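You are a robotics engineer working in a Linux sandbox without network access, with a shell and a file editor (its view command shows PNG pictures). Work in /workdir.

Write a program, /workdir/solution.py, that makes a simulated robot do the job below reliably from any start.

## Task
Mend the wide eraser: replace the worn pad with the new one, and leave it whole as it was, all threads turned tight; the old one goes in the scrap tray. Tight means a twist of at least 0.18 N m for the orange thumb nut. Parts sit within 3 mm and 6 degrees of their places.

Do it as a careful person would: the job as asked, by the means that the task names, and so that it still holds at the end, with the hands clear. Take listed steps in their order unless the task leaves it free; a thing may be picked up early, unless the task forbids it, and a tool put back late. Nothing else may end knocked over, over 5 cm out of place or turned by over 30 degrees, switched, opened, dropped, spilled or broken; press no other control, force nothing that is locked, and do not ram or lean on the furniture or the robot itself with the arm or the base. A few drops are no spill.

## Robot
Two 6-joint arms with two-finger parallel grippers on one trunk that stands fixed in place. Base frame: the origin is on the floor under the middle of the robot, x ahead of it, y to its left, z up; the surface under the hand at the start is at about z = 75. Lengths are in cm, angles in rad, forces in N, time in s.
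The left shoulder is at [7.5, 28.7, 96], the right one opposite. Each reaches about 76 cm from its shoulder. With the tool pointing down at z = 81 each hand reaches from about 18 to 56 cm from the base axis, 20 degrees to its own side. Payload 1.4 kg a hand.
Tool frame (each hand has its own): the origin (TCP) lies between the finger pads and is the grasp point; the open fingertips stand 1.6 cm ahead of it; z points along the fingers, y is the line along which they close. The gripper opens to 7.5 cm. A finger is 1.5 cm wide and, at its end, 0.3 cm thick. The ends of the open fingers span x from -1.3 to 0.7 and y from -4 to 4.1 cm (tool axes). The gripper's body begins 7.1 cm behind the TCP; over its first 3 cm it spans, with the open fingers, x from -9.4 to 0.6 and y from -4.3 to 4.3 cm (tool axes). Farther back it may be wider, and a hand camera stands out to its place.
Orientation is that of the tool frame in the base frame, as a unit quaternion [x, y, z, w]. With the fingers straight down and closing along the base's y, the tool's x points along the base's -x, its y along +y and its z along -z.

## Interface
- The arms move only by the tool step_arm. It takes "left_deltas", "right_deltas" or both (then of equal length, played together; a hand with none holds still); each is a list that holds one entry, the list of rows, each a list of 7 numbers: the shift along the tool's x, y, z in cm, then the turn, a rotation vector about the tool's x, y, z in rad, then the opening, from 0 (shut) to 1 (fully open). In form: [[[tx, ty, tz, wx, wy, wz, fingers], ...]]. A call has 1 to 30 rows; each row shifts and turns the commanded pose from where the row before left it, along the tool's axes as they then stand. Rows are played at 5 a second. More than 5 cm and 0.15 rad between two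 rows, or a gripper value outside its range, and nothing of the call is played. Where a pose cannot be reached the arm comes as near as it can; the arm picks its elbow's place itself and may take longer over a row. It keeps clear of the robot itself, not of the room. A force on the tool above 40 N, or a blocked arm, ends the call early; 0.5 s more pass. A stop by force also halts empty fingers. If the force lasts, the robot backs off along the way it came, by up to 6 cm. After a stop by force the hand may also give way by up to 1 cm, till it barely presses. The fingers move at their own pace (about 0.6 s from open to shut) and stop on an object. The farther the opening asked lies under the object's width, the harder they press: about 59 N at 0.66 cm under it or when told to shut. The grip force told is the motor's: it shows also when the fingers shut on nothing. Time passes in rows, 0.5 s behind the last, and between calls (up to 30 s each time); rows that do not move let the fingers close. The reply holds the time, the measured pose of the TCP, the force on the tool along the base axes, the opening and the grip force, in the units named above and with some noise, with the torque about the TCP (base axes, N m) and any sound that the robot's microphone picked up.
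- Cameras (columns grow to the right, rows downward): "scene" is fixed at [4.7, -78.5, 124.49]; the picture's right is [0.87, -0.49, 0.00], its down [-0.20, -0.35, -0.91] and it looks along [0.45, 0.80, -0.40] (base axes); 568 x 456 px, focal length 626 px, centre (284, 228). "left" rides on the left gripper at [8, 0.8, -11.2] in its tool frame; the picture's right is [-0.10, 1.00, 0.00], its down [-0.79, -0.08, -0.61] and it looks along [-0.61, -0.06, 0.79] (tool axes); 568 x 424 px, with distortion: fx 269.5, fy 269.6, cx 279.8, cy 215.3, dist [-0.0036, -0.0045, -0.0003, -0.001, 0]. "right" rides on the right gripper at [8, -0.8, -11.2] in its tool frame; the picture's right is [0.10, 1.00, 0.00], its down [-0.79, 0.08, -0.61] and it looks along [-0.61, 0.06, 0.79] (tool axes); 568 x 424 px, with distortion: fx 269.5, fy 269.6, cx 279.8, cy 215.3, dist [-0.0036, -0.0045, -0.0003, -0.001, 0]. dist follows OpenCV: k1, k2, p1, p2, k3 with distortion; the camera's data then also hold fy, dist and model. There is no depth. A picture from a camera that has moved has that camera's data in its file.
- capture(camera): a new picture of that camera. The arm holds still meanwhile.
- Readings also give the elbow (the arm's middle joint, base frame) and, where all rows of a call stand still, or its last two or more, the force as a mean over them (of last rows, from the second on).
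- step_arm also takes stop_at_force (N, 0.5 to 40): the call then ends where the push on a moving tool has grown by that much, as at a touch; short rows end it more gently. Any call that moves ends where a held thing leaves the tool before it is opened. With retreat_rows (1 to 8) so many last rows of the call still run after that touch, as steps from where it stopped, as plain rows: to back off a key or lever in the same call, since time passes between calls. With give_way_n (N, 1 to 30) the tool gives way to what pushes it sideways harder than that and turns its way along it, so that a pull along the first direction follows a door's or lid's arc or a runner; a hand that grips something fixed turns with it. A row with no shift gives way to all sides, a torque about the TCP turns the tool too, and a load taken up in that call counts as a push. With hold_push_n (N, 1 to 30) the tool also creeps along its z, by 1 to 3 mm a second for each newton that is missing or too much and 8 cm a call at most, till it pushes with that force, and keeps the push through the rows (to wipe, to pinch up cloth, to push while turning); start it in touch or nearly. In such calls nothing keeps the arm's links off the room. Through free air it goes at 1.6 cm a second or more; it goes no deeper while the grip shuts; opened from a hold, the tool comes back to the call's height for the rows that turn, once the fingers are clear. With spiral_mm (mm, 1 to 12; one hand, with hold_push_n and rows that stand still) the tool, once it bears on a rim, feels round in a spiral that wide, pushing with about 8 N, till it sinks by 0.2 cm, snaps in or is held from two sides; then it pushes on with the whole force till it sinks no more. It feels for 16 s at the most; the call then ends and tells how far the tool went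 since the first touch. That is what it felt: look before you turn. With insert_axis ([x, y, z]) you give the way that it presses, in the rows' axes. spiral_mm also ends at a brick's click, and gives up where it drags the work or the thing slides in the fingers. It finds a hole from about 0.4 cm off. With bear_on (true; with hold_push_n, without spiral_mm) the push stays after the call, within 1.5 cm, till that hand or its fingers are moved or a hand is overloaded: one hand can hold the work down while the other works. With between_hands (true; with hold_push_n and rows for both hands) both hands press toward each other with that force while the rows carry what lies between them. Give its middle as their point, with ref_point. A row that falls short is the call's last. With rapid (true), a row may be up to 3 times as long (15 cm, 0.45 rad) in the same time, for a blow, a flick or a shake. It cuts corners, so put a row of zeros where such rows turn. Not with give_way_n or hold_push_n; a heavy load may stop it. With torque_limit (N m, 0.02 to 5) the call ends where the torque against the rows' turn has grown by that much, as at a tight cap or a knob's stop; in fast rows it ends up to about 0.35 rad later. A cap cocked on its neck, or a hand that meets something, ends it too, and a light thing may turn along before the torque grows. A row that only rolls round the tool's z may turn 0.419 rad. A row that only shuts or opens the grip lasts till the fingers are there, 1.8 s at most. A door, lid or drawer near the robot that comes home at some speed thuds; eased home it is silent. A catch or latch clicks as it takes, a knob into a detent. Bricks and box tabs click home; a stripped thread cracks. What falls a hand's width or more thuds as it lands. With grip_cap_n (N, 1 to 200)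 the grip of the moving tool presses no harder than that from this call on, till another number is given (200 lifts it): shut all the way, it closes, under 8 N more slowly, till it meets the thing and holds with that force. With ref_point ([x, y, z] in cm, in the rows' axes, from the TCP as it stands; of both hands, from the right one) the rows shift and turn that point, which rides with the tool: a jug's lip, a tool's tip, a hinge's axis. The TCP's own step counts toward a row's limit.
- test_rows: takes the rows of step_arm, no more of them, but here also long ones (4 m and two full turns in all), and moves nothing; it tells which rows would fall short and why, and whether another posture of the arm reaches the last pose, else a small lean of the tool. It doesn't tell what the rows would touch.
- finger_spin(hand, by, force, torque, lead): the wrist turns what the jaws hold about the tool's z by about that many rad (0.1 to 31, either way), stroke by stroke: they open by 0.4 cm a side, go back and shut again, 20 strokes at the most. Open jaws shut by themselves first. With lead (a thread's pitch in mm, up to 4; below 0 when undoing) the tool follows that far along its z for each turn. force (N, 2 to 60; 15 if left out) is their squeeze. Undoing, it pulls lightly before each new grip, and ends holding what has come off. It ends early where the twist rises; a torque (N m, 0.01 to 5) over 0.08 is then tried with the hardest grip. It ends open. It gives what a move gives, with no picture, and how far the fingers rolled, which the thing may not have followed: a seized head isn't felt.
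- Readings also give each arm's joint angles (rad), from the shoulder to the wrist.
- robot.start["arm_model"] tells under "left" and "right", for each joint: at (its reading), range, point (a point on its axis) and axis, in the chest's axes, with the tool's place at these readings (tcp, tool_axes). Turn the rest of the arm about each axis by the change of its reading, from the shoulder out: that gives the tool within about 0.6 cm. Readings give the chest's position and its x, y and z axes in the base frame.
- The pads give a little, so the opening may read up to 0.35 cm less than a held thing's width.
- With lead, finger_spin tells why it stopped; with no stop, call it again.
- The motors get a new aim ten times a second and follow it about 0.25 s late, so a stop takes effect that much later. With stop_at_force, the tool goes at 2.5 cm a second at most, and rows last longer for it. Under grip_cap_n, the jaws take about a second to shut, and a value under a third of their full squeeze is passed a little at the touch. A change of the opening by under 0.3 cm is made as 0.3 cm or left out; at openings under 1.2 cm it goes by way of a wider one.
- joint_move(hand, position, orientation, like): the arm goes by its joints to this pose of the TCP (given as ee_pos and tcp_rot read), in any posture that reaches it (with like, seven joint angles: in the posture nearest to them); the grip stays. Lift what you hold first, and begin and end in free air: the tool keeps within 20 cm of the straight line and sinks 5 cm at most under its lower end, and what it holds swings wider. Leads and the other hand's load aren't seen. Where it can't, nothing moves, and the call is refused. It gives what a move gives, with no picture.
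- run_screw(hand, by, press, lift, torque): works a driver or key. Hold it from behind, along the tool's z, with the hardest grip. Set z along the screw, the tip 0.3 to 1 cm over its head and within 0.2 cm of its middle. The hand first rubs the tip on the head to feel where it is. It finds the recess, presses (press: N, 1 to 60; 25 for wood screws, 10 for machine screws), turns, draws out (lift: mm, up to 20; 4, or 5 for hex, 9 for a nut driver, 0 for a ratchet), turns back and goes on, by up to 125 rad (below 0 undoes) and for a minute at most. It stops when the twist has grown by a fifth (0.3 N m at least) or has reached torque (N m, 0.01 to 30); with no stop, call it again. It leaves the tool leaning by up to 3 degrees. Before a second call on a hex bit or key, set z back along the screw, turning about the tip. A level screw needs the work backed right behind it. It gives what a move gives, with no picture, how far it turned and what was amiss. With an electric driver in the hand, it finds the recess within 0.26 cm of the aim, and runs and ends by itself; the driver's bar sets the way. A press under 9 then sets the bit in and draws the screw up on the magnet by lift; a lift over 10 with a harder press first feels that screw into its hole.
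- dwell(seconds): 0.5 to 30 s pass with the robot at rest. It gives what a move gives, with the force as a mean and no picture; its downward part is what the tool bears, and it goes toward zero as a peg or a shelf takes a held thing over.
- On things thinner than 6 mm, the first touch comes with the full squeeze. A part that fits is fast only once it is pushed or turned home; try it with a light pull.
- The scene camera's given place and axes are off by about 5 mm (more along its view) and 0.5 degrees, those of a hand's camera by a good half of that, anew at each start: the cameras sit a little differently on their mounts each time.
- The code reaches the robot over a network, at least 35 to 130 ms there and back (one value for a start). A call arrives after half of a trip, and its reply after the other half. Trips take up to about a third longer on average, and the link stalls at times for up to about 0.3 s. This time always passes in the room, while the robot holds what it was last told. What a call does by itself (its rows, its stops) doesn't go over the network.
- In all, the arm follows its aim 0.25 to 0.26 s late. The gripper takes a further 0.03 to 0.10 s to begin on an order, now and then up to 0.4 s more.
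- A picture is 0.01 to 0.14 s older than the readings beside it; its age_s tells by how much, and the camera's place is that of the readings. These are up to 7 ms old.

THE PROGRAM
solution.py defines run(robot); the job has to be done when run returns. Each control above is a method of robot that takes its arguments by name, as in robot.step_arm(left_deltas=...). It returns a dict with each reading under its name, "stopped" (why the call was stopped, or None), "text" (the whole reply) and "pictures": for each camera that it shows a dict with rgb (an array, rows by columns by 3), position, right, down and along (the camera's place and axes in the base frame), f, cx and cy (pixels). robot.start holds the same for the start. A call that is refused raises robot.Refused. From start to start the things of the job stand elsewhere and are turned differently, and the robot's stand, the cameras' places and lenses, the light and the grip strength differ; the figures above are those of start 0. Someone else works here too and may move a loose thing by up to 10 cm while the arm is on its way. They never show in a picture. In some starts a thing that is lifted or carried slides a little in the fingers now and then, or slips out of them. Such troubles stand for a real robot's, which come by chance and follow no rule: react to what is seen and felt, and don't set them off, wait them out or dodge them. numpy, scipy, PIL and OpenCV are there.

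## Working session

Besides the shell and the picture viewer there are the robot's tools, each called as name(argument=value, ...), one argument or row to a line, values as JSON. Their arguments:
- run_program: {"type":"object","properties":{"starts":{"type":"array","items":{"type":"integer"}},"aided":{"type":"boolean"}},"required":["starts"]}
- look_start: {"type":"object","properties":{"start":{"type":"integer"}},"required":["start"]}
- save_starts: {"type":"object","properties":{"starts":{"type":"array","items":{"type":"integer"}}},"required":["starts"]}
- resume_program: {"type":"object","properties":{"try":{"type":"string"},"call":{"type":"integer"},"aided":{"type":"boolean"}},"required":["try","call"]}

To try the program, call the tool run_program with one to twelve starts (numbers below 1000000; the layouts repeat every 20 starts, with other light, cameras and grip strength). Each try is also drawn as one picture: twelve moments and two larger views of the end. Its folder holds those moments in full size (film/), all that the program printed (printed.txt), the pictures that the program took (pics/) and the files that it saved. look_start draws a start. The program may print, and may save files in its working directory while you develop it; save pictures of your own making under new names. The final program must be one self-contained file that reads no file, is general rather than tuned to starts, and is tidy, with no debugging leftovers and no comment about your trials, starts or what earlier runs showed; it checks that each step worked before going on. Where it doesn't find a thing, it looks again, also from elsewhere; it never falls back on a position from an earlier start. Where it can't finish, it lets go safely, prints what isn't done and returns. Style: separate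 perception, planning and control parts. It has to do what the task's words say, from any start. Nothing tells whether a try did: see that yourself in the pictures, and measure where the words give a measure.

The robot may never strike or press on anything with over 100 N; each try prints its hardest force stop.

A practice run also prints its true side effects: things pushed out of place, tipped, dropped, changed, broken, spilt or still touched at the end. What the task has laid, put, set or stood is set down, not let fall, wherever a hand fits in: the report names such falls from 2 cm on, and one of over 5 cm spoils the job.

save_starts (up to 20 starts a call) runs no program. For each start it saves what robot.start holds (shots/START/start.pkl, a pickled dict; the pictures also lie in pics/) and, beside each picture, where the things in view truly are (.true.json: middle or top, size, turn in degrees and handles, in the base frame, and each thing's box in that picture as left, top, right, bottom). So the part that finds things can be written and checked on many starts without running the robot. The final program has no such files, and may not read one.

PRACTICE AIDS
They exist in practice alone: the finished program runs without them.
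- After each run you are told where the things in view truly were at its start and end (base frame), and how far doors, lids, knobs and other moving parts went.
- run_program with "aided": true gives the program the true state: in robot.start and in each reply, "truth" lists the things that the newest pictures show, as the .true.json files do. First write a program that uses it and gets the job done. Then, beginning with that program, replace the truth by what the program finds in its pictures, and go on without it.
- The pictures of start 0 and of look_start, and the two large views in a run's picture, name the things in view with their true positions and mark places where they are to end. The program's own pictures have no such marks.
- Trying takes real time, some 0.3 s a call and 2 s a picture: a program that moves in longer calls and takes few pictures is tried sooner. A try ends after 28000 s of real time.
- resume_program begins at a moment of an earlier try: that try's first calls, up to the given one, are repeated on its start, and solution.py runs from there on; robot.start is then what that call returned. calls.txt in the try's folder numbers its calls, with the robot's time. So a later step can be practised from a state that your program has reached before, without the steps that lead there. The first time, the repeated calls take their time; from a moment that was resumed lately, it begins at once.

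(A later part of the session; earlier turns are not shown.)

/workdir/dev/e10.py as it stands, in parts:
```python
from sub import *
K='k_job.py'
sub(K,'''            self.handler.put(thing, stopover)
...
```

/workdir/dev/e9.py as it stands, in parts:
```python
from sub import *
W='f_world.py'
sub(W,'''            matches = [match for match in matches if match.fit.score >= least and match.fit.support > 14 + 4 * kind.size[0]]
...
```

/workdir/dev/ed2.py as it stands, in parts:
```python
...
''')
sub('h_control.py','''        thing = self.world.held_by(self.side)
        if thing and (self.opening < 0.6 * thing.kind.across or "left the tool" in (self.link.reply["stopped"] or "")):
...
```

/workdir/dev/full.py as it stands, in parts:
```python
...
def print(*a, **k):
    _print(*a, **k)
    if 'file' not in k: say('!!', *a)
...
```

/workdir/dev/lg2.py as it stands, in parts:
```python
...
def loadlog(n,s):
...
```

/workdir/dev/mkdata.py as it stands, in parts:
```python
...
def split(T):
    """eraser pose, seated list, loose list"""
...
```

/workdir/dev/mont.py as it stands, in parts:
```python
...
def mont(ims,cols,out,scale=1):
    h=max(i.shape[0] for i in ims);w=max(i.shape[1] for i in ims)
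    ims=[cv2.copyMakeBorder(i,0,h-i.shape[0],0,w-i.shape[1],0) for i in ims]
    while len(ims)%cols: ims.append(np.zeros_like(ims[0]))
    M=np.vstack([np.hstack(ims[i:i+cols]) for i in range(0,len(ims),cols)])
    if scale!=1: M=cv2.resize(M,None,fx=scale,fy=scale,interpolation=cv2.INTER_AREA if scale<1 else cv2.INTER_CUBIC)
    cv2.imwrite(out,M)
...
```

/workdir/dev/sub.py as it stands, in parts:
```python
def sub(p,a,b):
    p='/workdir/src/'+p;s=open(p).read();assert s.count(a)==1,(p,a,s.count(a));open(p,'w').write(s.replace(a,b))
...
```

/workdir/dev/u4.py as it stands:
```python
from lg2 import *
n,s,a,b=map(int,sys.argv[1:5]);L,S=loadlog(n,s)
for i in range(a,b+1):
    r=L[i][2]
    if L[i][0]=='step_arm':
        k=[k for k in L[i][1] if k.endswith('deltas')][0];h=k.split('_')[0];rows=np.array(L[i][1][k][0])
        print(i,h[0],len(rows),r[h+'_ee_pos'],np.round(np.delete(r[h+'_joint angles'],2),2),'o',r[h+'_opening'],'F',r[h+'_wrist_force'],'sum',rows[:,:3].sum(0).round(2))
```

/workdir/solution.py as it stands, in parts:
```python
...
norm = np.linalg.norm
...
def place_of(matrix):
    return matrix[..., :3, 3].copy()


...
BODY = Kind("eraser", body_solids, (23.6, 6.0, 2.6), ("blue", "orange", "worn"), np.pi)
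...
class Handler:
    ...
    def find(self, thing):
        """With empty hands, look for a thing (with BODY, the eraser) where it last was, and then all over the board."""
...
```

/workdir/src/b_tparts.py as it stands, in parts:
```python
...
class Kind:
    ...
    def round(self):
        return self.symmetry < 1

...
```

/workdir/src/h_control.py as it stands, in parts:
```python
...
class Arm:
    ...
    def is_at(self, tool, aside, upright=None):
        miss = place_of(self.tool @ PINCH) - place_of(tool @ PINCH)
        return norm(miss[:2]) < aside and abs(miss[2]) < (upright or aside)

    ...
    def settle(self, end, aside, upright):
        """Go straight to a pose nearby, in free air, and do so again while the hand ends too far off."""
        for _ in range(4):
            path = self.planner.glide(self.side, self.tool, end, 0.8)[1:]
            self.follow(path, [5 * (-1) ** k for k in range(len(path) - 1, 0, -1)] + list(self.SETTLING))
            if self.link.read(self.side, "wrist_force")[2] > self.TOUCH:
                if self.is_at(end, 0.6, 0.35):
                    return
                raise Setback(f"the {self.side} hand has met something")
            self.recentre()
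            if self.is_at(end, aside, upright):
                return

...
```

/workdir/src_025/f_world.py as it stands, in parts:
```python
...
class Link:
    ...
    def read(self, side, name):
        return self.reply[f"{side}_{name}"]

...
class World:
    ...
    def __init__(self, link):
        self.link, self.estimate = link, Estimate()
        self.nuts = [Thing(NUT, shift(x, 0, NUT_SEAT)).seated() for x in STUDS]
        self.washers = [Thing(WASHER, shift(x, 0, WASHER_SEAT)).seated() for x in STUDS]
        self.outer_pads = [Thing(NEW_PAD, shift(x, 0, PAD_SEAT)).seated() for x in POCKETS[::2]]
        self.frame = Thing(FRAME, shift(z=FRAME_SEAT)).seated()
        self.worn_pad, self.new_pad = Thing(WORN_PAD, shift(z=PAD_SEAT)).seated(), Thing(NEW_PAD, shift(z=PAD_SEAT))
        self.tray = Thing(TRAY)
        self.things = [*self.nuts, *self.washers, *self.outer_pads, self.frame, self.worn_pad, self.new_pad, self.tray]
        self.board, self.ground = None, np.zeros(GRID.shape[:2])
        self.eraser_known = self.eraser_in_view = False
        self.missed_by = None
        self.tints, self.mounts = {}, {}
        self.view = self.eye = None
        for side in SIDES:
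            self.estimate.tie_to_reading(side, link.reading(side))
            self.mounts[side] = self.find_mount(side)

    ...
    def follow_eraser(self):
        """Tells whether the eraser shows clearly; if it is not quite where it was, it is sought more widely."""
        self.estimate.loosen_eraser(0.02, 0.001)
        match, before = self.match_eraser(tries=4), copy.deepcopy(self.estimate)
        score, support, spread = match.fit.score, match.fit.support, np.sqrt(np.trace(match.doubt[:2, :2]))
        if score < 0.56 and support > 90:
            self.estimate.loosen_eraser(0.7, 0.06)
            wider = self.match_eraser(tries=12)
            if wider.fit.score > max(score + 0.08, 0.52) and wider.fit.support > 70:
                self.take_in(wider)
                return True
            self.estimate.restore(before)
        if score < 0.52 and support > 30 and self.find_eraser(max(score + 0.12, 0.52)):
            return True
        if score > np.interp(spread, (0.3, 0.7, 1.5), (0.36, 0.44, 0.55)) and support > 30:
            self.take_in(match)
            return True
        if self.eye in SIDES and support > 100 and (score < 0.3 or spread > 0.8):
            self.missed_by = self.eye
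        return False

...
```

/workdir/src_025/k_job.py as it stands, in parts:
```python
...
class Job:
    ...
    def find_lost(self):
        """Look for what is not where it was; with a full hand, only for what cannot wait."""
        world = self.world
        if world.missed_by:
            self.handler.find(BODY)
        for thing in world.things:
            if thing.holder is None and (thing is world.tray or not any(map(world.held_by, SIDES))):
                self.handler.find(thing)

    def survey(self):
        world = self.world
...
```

```bash
cd /workdir/dev; ./py u4.py 28 116 301 310; ./py u4.py 28 111 361 372; ./py u4.py 28 111 395 413;  grep -c "leant on" ../runs/02[1-8]*/log.txt | grep -v ":0"; grep -h "leant on" ../runs/0*/log.txt | cut -c1-200; awk '/tighten the first nut$/{p=1} /check the mended/{p=0} p' ../runs/028_start111/log.txt | grep -E "pressed|glimpse|TWIST|!!|^ (left|right)" | cut -c1-130 | tail -48; cat ev.py
```

```text
302 l 16 [35.92, 34.63, 82.92] [-0.1   0.77  1.51  1.23  1.65 -0.06] o 4.35 F [0.0, -0.2, 0.0] sum [-2.67 15.14  2.01]
304 l 10 [35.97, 34.55, 79.68] [-0.1   0.8   1.57  1.1   1.64 -0.06] o 4.35 F [0.1, -0.2, 0.3] sum [-1.46 -0.24  4.45]
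307 l 18 [36.19, 34.35, 83.03] [ 0.13  0.61  1.79  1.01  1.88 -0.84] o 4.35 F [-1.2, -0.1, 0.3] sum [ 0.69  0.14 -3.19]
309 l 10 [36.29, 34.24, 78.44] [ 0.13  0.72  1.82  0.87  1.88 -0.84] o 4.32 F [2.0, -0.8, 0.6] sum [-1.84  0.01  4.13]
362 r 18 [35.17, -19.95, 82.33] [0.33 0.52 1.83 0.86 1.59 0.06] o 4.34 F [-0.9, 0.1, -0.1] sum [11.24 10.81  4.07]
364 r 11 [35.3, -19.99, 77.66] [0.33 0.63 1.87 0.71 1.58 0.06] o 4.34 F [0.1, 0.5, 2.3] sum [-0.32  0.04  5.  ]
365 r 5 [35.28, -19.94, 77.64] [0.33 0.63 1.87 0.71 1.58 0.06] o 4.34 F [-1.5, -0.8, 3.7] sum [0.1  0.03 0.34]
366 r 5 [35.24, -19.92, 77.64] [0.33 0.63 1.87 0.71 1.58 0.06] o 4.34 F [0.9, -0.3, 5.7] sum [ 0.09 -0.02  0.33]
369 r 16 [34.69, -20.03, 81.19] [0.24 0.5  1.92 0.81 1.59 0.76] o 4.34 F [0.7, 0.1, -0.2] sum [ 0.72  0.06 -4.4 ]
371 r 9 [34.83, -19.94, 77.53] [0.24 0.58 1.96 0.66 1.58 0.76] o 4.34 F [0.3, -0.6, 3.1] sum [-0.25  0.27  4.1 ]
372 r 5 [34.86, -20.06, 77.49] [0.24 0.58 1.97 0.66 1.58 0.76] o 4.34 F [1.1, 0.1, 4.3] sum [-0.01 -0.07  0.29]
395 r 24 [38.84, -0.28, 81.41] [ 0.75  0.71  1.52  0.65  1.6  -0.04] o 4.3 F [-2.6, -2.6, -0.3] sum [11.16 23.08  2.57]
397 r 10 [38.88, -0.02, 77.62] [ 0.75  0.78  1.56  0.52  1.6  -0.04] o 4.3 F [0.2, -0.7, 2.6] sum [1.09 0.4  4.18]
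398 r 5 [38.87, 0.01, 77.6] [ 0.75  0.78  1.56  0.52  1.6  -0.04] o 4.3 F [-1.5, -2.2, 2.7] sum [0.19 0.07 0.34]
399 r 5 [38.87, 0.0, 77.59] [ 0.75  0.78  1.56  0.52  1.6  -0.04] o 4.3 F [-1.0, -1.7, 4.7] sum [0.19 0.05 0.33]
402 r 16 [38.77, -0.01, 80.99] [ 0.73  0.75  1.47  0.75  1.35 -0.81] o 4.3 F [0.7, 0.5, 0.2] sum [-1.34 -0.31 -4.43]
404 r 9 [38.77, 0.21, 77.63] [ 0.74  0.8   1.51  0.64  1.36 -0.82] o 4.3 F [0.8, 0.5, 3.1] sum [ 0.92 -0.01  3.84]
405 r 5 [38.79, 0.19, 77.6] [ 0.74  0.81  1.51  0.65  1.35 -0.82] o 4.3 F [-1.2, -0.7, 2.6] sum [0.12 0.03 0.33]
406 r 5 [38.77, 0.21, 77.59] [ 0.74  0.81  1.5   0.65  1.36 -0.81] o 4.32 F [-1.8, -3.1, 3.9] sum [0.1  0.04 0.31]
407 r 5 [38.73, 0.25, 77.59] [ 0.74  0.81  1.5   0.65  1.36 -0.81] o 4.32 F [-1.3, -1.8, 7.8] sum [0.11 0.03 0.3 ]
410 r 26 [38.19, -0.07, 81.0] [0.68 0.96 1.1  1.15 1.59 0.92] o 4.3 F [1.2, 1.2, 0.3] sum [-1.47  0.37 -4.73]
412 r 6 [38.38, -0.5, 81.52] [0.66 0.95 1.11 1.15 1.58 0.92] o 4.3 F [0.5, 1.6, -0.7] sum [-0.33 -0.42 -0.77]
../runs/028_start116/log.txt:1
  #299 step_arm: the right upper arm leant on something, up to 5 N
  #304 step_arm: the left forearm leant on something, up to 25 N | stopped in row 7 (left hand): the arm was blocked; the commanded pose is now the measured one
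   pressed 0.20->-0.00 twist 0.079 T 0.08 F [-1.2, -0.5, 18.6]
   pressed -0.00->-0.20 twist 0.078 T 0.08 F [-4.2, -0.8, 18.1]
   pressed -0.20->-0.40 twist 0.062 T 0.06 F [2.6, 0.7, 20.5]
   pressed -0.40->-0.60 twist 0.049 T 0.05 F [-2.1, 0.5, 18.8]
   pressed -0.60->-0.80 twist 0.042 T 0.04 F [1.6, 0.9, 20.6]
   pressed -0.80->-1.00 twist 0.013 T 0.01 F [3.3, 0.4, 19.2]
   pressed -1.00->-1.20 twist 0.020 T 0.02 F [-0.1, 1.1, 17.7]
   pressed -1.20->-1.40 twist -0.030 T -0.03 F [0.3, 0.7, 18.8]
   pressed -1.40->-1.60 twist -0.007 T -0.01 F [3.1, 2.0, 20.5]
   pressed -1.60->-1.80 twist 0.082 T 0.08 F [2.5, 0.3, 22.4]
   pressed -1.80->-1.90 twist 0.041 T 0.04 F [1.8, 0.9, 20.9]
 TWIST 0.000
   pressed 2.00->1.80 twist 0.082 T 0.08 F [-2.2, -0.4, 18.9]
   pressed 1.80->1.60 twist 0.050 T 0.05 F [0.5, -0.4, 18.6]
   pressed 1.60->1.40 twist 0.062 T 0.06 F [-2.2, -2.4, 18.0]
   pressed 1.40->1.20 twist 0.063 T 0.06 F [-3.8, -1.2, 18.3]
   pressed 1.20->1.00 twist 0.099 T 0.10 F [1.4, 0.4, 19.1]
   pressed 1.00->0.80 twist 0.090 T 0.09 F [-0.9, -0.6, 18.2]
   pressed 0.80->0.60 twist 0.072 T 0.07 F [-4.3, -0.3, 17.2]
   pressed 0.60->0.40 twist 0.041 T 0.04 F [-4.9, -0.9, 17.2]
   pressed 0.40->0.20 twist 0.090 T 0.09 F [1.6, 0.8, 19.3]
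   pressed 0.20->-0.00 twist 0.080 T 0.08 F [-1.5, 0.0, 18.9]
   pressed -0.00->-0.20 twist 0.039 T 0.04 F [-2.7, -0.7, 19.2]
   pressed -0.20->-0.40 twist 0.110 T 0.11 F [0.6, 0.2, 18.7]
   pressed -0.40->-0.60 twist 0.141 T 0.14 F [1.4, 0.5, 19.4]
   pressed -0.60->-0.67 twist 0.231 T 0.23 F [-0.2, 0.9, 19.5]
   #838 glimpse -0.1 true [-95.0] nuts [(2.0, 80.1), (15.0, 80.1)]
   pressed -0.67->-0.74 twist 0.192 T 0.19 F [2.6, 0.6, 18.9]
   #840 glimpse -0.4 true [-95.0] nuts [(2.0, 80.1), (11.0, 80.1)]
   pressed -0.74->-0.81 twist 0.171 T 0.17 F [1.4, -0.4, 18.8]
   #842 glimpse -0.5 true [-95.0] nuts [(2.0, 80.1), (8.0, 80.1)]
   pressed -0.81->-0.88 twist 0.181 T 0.18 F [2.1, -0.8, 19.5]
   #844 glimpse -2.5 true [-97.0] nuts [(0.0, 80.1), (4.0, 80.1)]
   pressed -0.88->-0.95 twist 0.172 T 0.17 F [1.9, 0.2, 20.0]
   #846 glimpse -7.0 true [-101.0] nuts [(-5.0, 80.1), (-1.0, 80.1)]
 TWIST 0.166
!! While trying to tighten the first nut: the nut has taken only 0.17 N m.
 right 0.00 -1.90..2.00
 right 0.00 -1.91..1.99
   pressed 1.99->1.79 twist 0.298 T 0.30 F [1.4, 0.7, 20.3]
   #869 glimpse -1.4 true [-103.0] nuts [(-6.0, 80.1), (-10.0, 80.1)]
   pressed 1.79->1.72 twist 0.310 T 0.31 F [-0.4, -0.6, 20.1]
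   #871 glimpse -1.4 true [-103.0] nuts [(-6.0, 80.1), (-13.0, 80.1)]
   pressed 1.72->1.65 twist 0.270 T 0.27 F [0.3, -2.1, 18.6]
   #873 glimpse -4.6 true [-106.0] nuts [(-9.0, 80.1), (-18.0, 80.1)]
   pressed 1.65->1.58 twist 0.358 T 0.36 F [2.2, 0.1, 21.0]
   #875 glimpse -6.0 true [-107.0] nuts [(-11.0, 80.1), (-21.0, 80.1)]
 TWIST 0.214
from lg2 import *
ims=[]
for a in sys.argv[2:]:
    n,s,i=map(int,a.split(','));L,S=loadlog(n,s);w=World(Link(Fake(L)))
    restore(w,S[('before',i)][0]);cam,P=picture(L,i)
    for t in w.things:
        if t.holder in SIDES and t.doubt is None: t.doubt=carried(IN_JAWS,inv(PINCH)@t.placed)
    w.study(cam,P);pe=inv(w.camera())@w.eraser;items=[(visible_outline(w.view,w.eraser_solids(),pe,w.hiding(BODY)),pe)]
    for t in w.things:
        if t.holder in ('board',cam): pl=inv(w.camera())@w.pose_of(t);items.append((visible_outline(w.view,t.kind.solids(),pl,w.hiding(t)),pl))
    ims.append(lab(draw(w.view,items,float(sys.argv[1]),crop=(0,0,568,320)),a))
mont(ims,1 if float(sys.argv[1])>2 else 2,'/workdir/v/a.png')
```

```bash
cd /workdir/dev; ./py ev.py 1.15 28,116,319 28,116,355 28,111,359 28,111,396; cp ../v/a.png ../v/b.png; ls ../runs/028_start116/film; ./py - <<'E'
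from mont import *
fs=sorted(glob.glob('/workdir/runs/028_start116/film/*'))
ims=[cv2.imread(f) for f in (fs[0],fs[5],fs[6])]+[cv2.imread(f) for f in sorted(glob.glob('/workdir/shots/16/pics/*left.png'))]
mont([cv2.convertScaleAbs(i,alpha=100/i.mean()) for i in ims],2,'/workdir/v/a.png')
E
```

```text
00_0s.png
01_37s.png
02_74s.png
03_123s.png
04_179s.png
05_262s.png
06_363s.png
07_508s.png
08_662s.png
09_819s.png
10_959s.png
11_1093s.png
```

View /workdir/v/b.png

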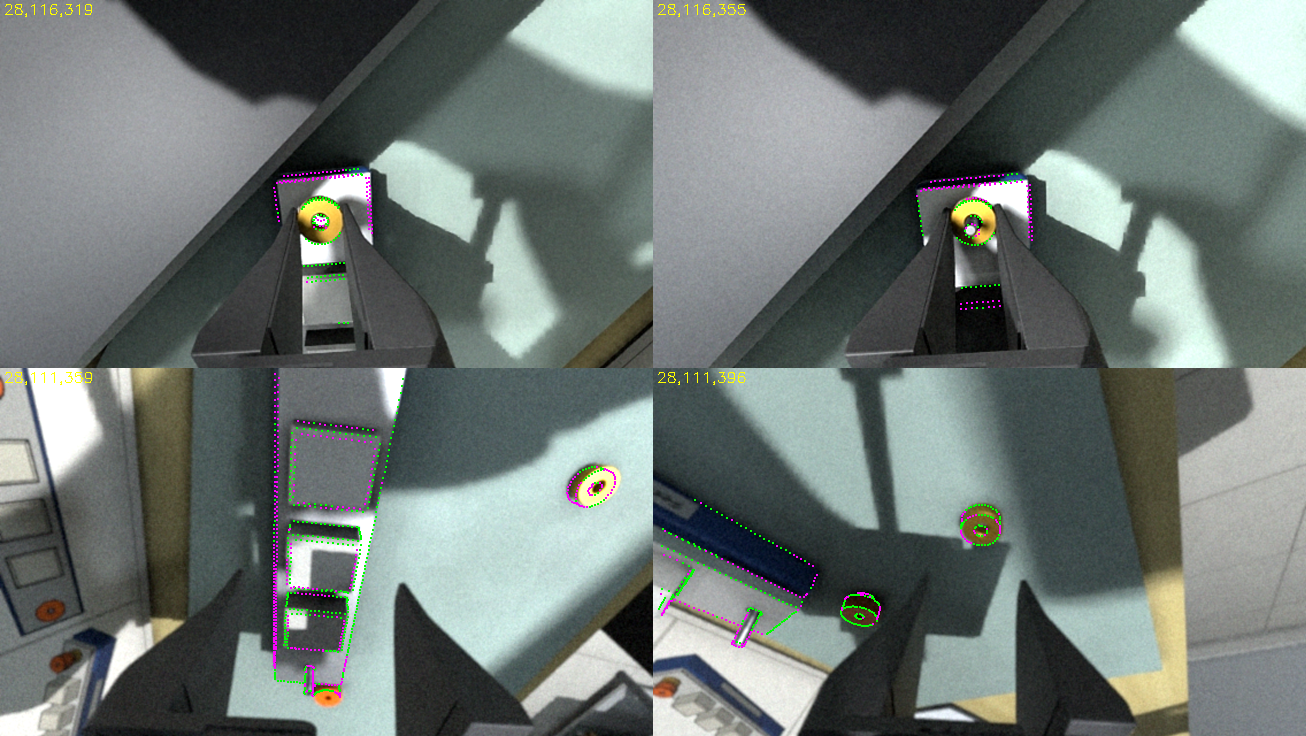

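View /workdir/v/a.png

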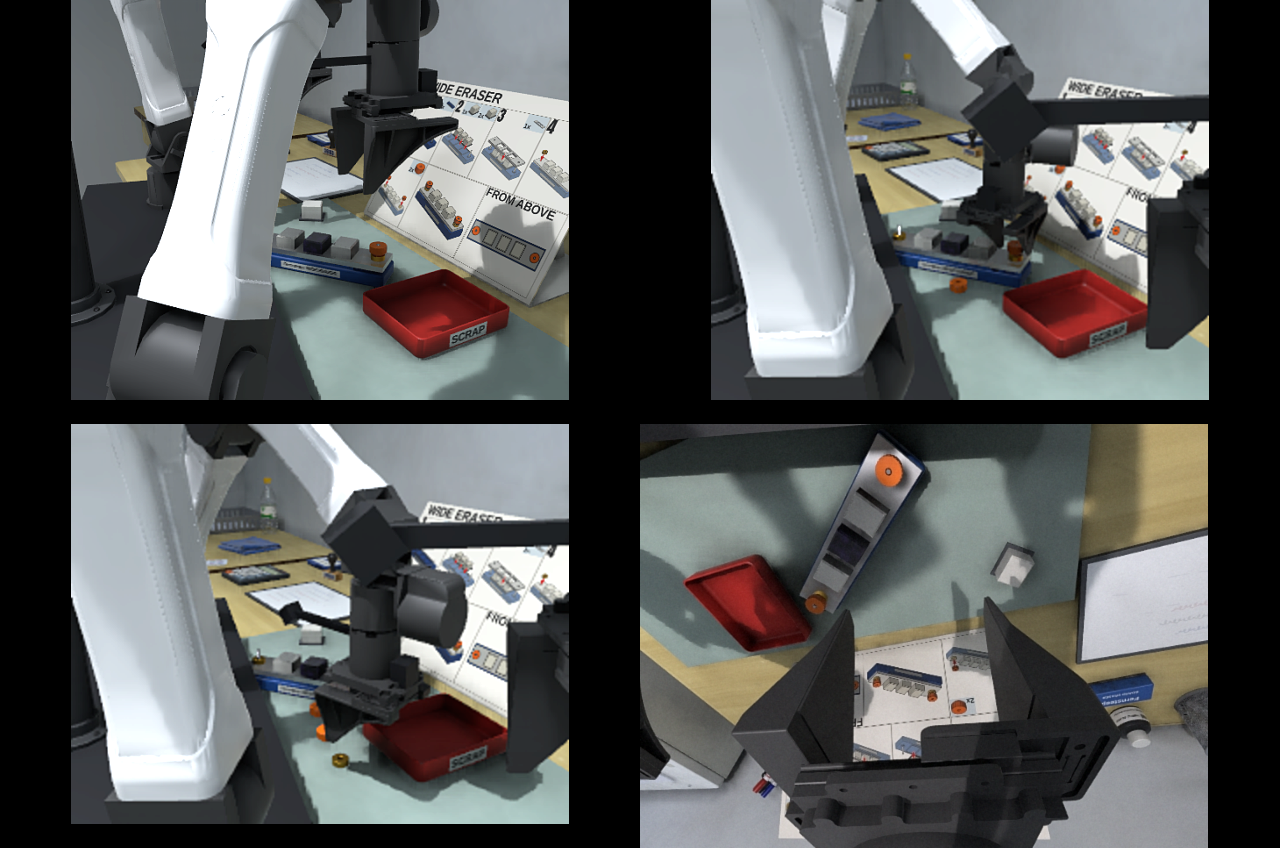

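```bash
cd /workdir/dev; grep -l "leant on" ../runs/0*/log.txt; ./py - <<'E'
from lg2 import *
L,S=loadlog(28,116)
print(np.array(L[304][1]['left_deltas'][0]).round(3).tolist());print(L[304][2]['text']);print(L[302][2]['t'])
E
cat > tw.py <<'E'
import re,glob,sys,numpy as np
np.set_printoptions(precision=2,suppress=True,linewidth=200)
R=[]
for f in sorted(sum([glob.glob('/workdir/runs/%s_*/log.txt'%a) for a in sys.argv[1:]],[])):
    for sec in open(f).read().split('== ')[1:]:
        if 'tighten' not in sec.split('\n')[0]: continue
        P=[]
        for l in sec.split('\n'):
            m=re.search(r'twist (\S+) T',l)
            if m: T=float(m[1])
            m=re.search(r'glimpse \S+ true (\[.*?\]) nuts (\[.*\])',l)
            if m and eval(m[1]) and len(eval(m[2]))==2: P.append([T,*[n[0]-eval(m[1])[0] for n in eval(m[2])],eval(m[1])[0]])
        tw=re.findall(r'TWIST (\S+)',sec)
        if len(P)>2:
            P=np.array(P);d=(P[:,1:3]-P[-1,1:3]+180)%360-180;k=np.abs(d).sum(0).argmax();use=(d[:,k]>=-1)&(d[:,k]<45)
            R.append((f.split('/')[-2],tw[-1],d[use,k],P[use,0]))
for n,t,d,T in sorted(R,key=lambda r:r[1])[:14]: print(n,t,' '.join('%d:%.2f'%x for x in zip(d,T)))
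d=np.concatenate([r[2] for r in R]);T=np.concatenate([r[3] for r in R])
for a in range(0,44,4): u=(d>=a)&(d<a+4);print(a,u.sum(),T[u].mean().round(3) if u.any() else '',end=' | ')
E
./py tw.py 023 024 028
```

```text
../runs/019_start1/log.txt
../runs/028_start116/log.txt
[[-0.246, 0.008, 0.606, 0.004, -0.006, 0.001, 0.573], [-0.245, -0.129, 0.855, -0.009, 0.01, -0.002, 0.573], [-0.244, 0.045, 0.658, 0.01, -0.01, 0.001, 0.573], [-0.24, -0.128, 0.862, -0.009, 0.01, -0.002, 0.573], [-0.25, 0.046, 0.652, 0.01, -0.01, 0.002, 0.573], [-0.231, -0.164, 0.913, -0.013, 0.014, -0.003, 0.573], [-0.012, 0.166, -0.198, 0.017, -0.018, 0.003, 0.573], [0.013, -0.144, 0.178, -0.015, 0.016, -0.003, 0.573], [-0.008, 0.11, -0.132, 0.012, -0.012, 0.002, 0.573], [0.004, -0.045, 0.056, -0.005, 0.005, -0.001, 0.573]]
t: 518.6
left_ee_pos: [35.97, 34.55, 79.68]
left_tcp_rot: [-0.017, 0.985, 0.023, -0.169]
left_wrist_force: [0.1, -0.2, 0.3]
left_torque: [-0.03, 0.0, -0.07]
left_opening: 4.35
left_gripper_force: 0.2
left_joint angles: [-0.103, 0.803, 0.0, 1.571, 1.103, 1.644, -0.056]
left_elbow: [26.91, 32.19, 114.31]
right_ee_pos: [23.25, -38.75, 100.07]
right_tcp_rot: [0.177, 0.984, 0.004, 0.001]
right_wrist_force: [-0.3, 0.4, -0.4]
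right_torque: [-0.03, 0.01, 0.0]
right_opening: 7.5
right_gripper_force: 0.1
right_joint angles: [-0.452, -0.131, 0.0, 1.866, 1.407, 1.564, -0.098]
right_elbow: [4.7, -29.4, 122.2]
left joints allow a turn about the tool's z of: [2.094, -2.094]
the left forearm leant on something, up to 25 N
chest position: [0.0, -0.01, 95.98]
chest axes: [[1.0, 0.0, 0.0], [0.0, 1.0, 0.0], [0.0, 0.0, 1.0]]
stops so far: 1
stopped in row 7 (left hand): the arm was blocked; the commanded pose is now the measured one
516.5
028_start111 0.214 24:0.23 20:0.19 17:0.17 15:0.18 14:0.17 7:0.30 4:0.31 2:0.27 0:0.36
023_start51 0.237 14:0.14 10:0.22 6:0.26 3:0.24 0:0.26
024_start45 0.240 10:0.18 6:0.25 2:0.29 0:0.24
028_start115 0.249 11:0.15 8:0.23 4:0.29 0:0.26
028_start113 0.253 6:0.29 2:0.23 0:0.37
023_start51 0.254 10:0.18 7:0.27 3:0.25 0:0.28
028_start116 0.256 11:0.18 8:0.28 4:0.27 0:0.31
024_start42 0.257 10:0.19 6:0.25 3:0.33 0:0.29
028_start120 0.257 10:0.19 6:0.25 3:0.34 0:0.23
023_start57 0.259 16:0.21 13:0.25 10:0.20 6:0.30 3:0.26 0:0.29
024_start46 0.262 8:0.23 4:0.30 0:0.29
023_start56 0.264 23:0.22 21:0.17 13:0.31 9:0.26 6:0.33 3:0.28 0:0.33
023_start40 0.265 6:0.23 2:0.33 0:0.28
024_start48 0.266 16:0.19 13:0.21 10:0.18 6:0.32 2:0.35 0:0.32
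0 101 0.29 | 4 63 0.244 | 8 47 0.202 | 12 37 0.191 | 16 15 0.18 | 20 4 0.189 | 24 2 0.175 | 28 0  | 32 0  | 36 0  | 40 0  | 
```

```bash
cd /workdir/runs; for d in 028_start114 024_start44 023_start41; do grep -B6 -A7 "slipped out" $d/log.txt | cut -c1-230; echo; done; grep -h -i -E "slid|slip" 02[348]_*/log.txt | grep -v '!!' | cut -c1-200 | sort | uniq | head
```

```text
   hanging 0.33/253
  #178 t323 look left True E 29.22 5.83 80.9 true ([29.2, 5.8], -98.0) 0.73/301 cpu 0.1
     held left est [30.8  15.82] rel [10.12  0.02  6.94] yaw 0.1 tilt 0.1 true [30.7, 15.8] yaw -98.0 tilt 0 z 7.0 rel [10.11 -0.09]
 picked o 2.06 left est [30.8  15.82] rel [10.12  0.02  6.94] yaw 0.1 tilt 0.1 true [30.7, 15.8] yaw -98.0 tilt 0 z 7.0 rel [10.11 -0.09]
  #179 step_arm: stopped in row 7 (left hand): the held thing left the tool; the commanded pose is now the measured one
   LOSE washer left est [34.4  15.88] rel [10.74 -3.53  4.96] yaw -26.6 tilt 0.3 true [38.0, 15.1] yaw -77.0 tilt 180 z 0.0 rel [10.43 -7.42]
!! While trying to take off the second washer: the washer slipped out of the fingers.
 find washer
  #182 t330 look left True E 29.19 5.83 80.8 true ([29.2, 5.8], -98.0) 0.86/471 cpu 0.1
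   follow washer True 0.33/27 0.94/17 0.10/65 | board est [38.11 15.  ] rel [10.47 -7.36  0.  ] yaw -26.5 tilt 0.0 true [38.0, 15.1] yaw -77.0 tilt 180 z 0.0 rel [10.43 -7.42]
== #182 t330 take off the first washer
  #185 test_rows: right hand would fall short: row 4, 5 (row 4: the arm would meet the robot's body; short by 0.8 cm and 0.017 rad; no clear posture reaches the last pose from here; it does with the tool turned by [-0.209, 0.157, 
  #187 test_rows: right hand would fall short: row 4, 5 (row 4: the arm would meet the robot's body; short by 0.8 cm and 0.017 rad; no clear posture reaches the last pose from here; it does with the tool turned by [-0.209, 0.157, 
  #189 test_rows: left hand would fall short: row 4, 5 (row 4: the arm would meet the robot's body; short by 0.6 cm and 0.017 rad; no clear posture reaches the last pose from here; it does with the tool turned by [-0.07, 0.244, 0.

  #314 t554 look right True E 40.86 9.13 82.7 true ([40.6, 8.8], -97.0) 0.75/223 cpu 0.1
   follow washer True 0.75/223 0.83/72 | board est [39.67 -8.65] rel [-17.79  -1.06   0.  ] yaw -30.6 tilt 0.0 true [39.5, -9.0] yaw -128.0 tilt 0 z 0.0 rel [-17.8   -1.08]
  #316 t556 look right True E 40.93 9.07 82.7 true ([40.6, 8.8], -97.0) 0.76/237 cpu 0.1
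     held right est [39.75 -8.73] rel [-17.8   -1.09  -0.  ] yaw -30.7 tilt 0.4 true [39.5, -9.0] yaw -128.0 tilt 0 z 0.0 rel [-17.8   -1.08]
  #317 step_arm: stopped in row 8 (right hand): the held thing left the tool; the commanded pose is now the measured one
   LOSE washer right est [39.73 -8.84] rel [-17.91  -1.07   1.42] yaw -30.8 tilt 0.1 true [39.5, -9.0] yaw -128.0 tilt 0 z 0.0 rel [-17.8   -1.08]
!! While trying to put on the first washer: the washer slipped out of the fingers.
 find washer
  #320 t563 look right True E 40.95 9.03 82.6 true ([40.6, 8.8], -97.0) 0.73/316 cpu 0.1
   follow washer True 0.75/18 0.04/69 0.00/0 | board est [39.68 -8.77] rel [-17.81  -1.03   0.  ] yaw -30.7 tilt 0.0 true [39.5, -9.0] yaw -128.0 tilt 0 z 0.0 rel [-17.8   -1.08]
 pick washer right tilt 0.00 hd 1.18 goal [39.66 -0.89 79.3 ]
  #324 t569 look right True E 40.94 9.06 82.6 true ([40.6, 8.8], -97.0) 0.57/99 cpu 0.2
   follow washer True 0.57/99 0.78/75 | board est [39.72 -8.73] rel [-17.79  -1.1    0.  ] yaw -30.6 tilt 0.0 true [39.5, -9.0] yaw -128.0 tilt 0 z 0.0 rel [-17.8   -1.08]
  #327 t574 look right False E 40.94 9.05 82.6 true ([40.6, 8.8], -97.0) 0.48/22 cpu 0.2

  #161 t302 look left True E 28.42 -9.48 78.9 true ([28.6, -9.9], -101.0) 0.82/298 cpu 0.1
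  #165 t308 look left True E 28.41 -9.48 78.9 true ([28.6, -9.9], -101.0) 0.76/219 cpu 0.1
  #167 t311 look left True E 28.37 -9.55 78.8 true ([28.6, -9.9], -101.0) 0.70/161 cpu 0.1
     held left est [30.32  0.27] rel [10.01 -0.02  3.42] yaw -0.3 tilt 0.5 true [30.5, 0.0] yaw -101.0 tilt 0 z 3.4 rel [10.08  0.02]
  #168 step_arm: stopped in row 13 (left hand): the held thing left the tool; the commanded pose is now the measured one
   LOSE washer left est [30.21  0.38] rel [10.1   0.12  6.8 ] yaw -0.4 tilt 0.2 true [30.4, -0.1] yaw -100.0 tilt 0 z 3.4 rel [9.96 0.1 ]
!! While trying to take off the second washer: the washer slipped out of the fingers.
 find washer
  #172 t323 look right True E 28.43 -9.52 78.8 true ([28.6, -9.9], -101.0) 0.79/289 cpu 0.1
   follow washer True 0.53/65 0.39/68 0.81/55 | board est [30.43  0.33] rel [10.05 -0.06  3.3 ] yaw -0.3 tilt 3.6 true [30.4, -0.1] yaw -100.0 tilt 0 z 3.4 rel [9.96 0.1 ]
 pick washer left tilt 0.17 hd -0.46 goal [44.43  6.33 75.9 ]
  #178 t335 look left True E 28.43 -9.54 78.9 true ([28.6, -9.9], -101.0) 0.72/308 cpu 0.1
   follow washer True 0.72/308 0.85/63 | board est [30.37  0.24] rel [ 9.94 -0.    3.36] yaw -0.4 tilt 1.4 true [30.4, -0.1] yaw -100.0 tilt 0 z 3.4 rel [9.96 0.1 ]
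  #180 t338 look left True E 28.45 -9.52 78.9 true ([28.6, -9.9], -101.0) 0.65/187 cpu 0.1
```

```bash
cd /workdir/dev; ./py - <<'E'
from sub import *
sub('h_control.py','if self.is_at(end, 0.6, 0.35):','if self.is_at(end, 0.6, 0.5):')
sub('f_world.py','        self.missed_by = None\n        self.tints','        self.missed_by, self.faintest = None, 0.3\n        self.tints')
sub('f_world.py','(score < 0.3 or spread > 0.8)','(score < self.faintest or spread > 0.8)')
sub('k_job.py','''        """Look for what is not where it was; with a full hand, only for what cannot wait."""
        world = self.world
        if world.missed_by:
            self.handler.find(BODY)
''','''        """Look for what is not where it was; with a full hand, only for what cannot wait.

        An eraser that turns out not to have moved merely shows faintly in this light."""
        world, before = self.world, place_of(self.world.eraser)
        if world.missed_by:
            self.handler.find(BODY)
            if norm(place_of(world.eraser) - before) < 0.5:
                world.faintest *= 0.75
''')
E
./py dry.py 5 > /tmp/d1 2>&1 & ./py dry.py 11; wait; cat /tmp/d1; ./py build.py; ./py lint.py | head -2; md5sum ../solution.py; grep -n -i -E "truth|open\(|pickle|start[0-9]" ../solution.py; cp -r ../src ../src_029
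```

```text
The eraser is mended.
11 t 764 calls 377 pics 158 cpu 12
The eraser is mended.
5 t 767 calls 361 pics 147 cpu 13
2293 lines
unused []
outline {'eye'}
3ad71f3153cadee947d64ec69731d62e  ../solution.py
```

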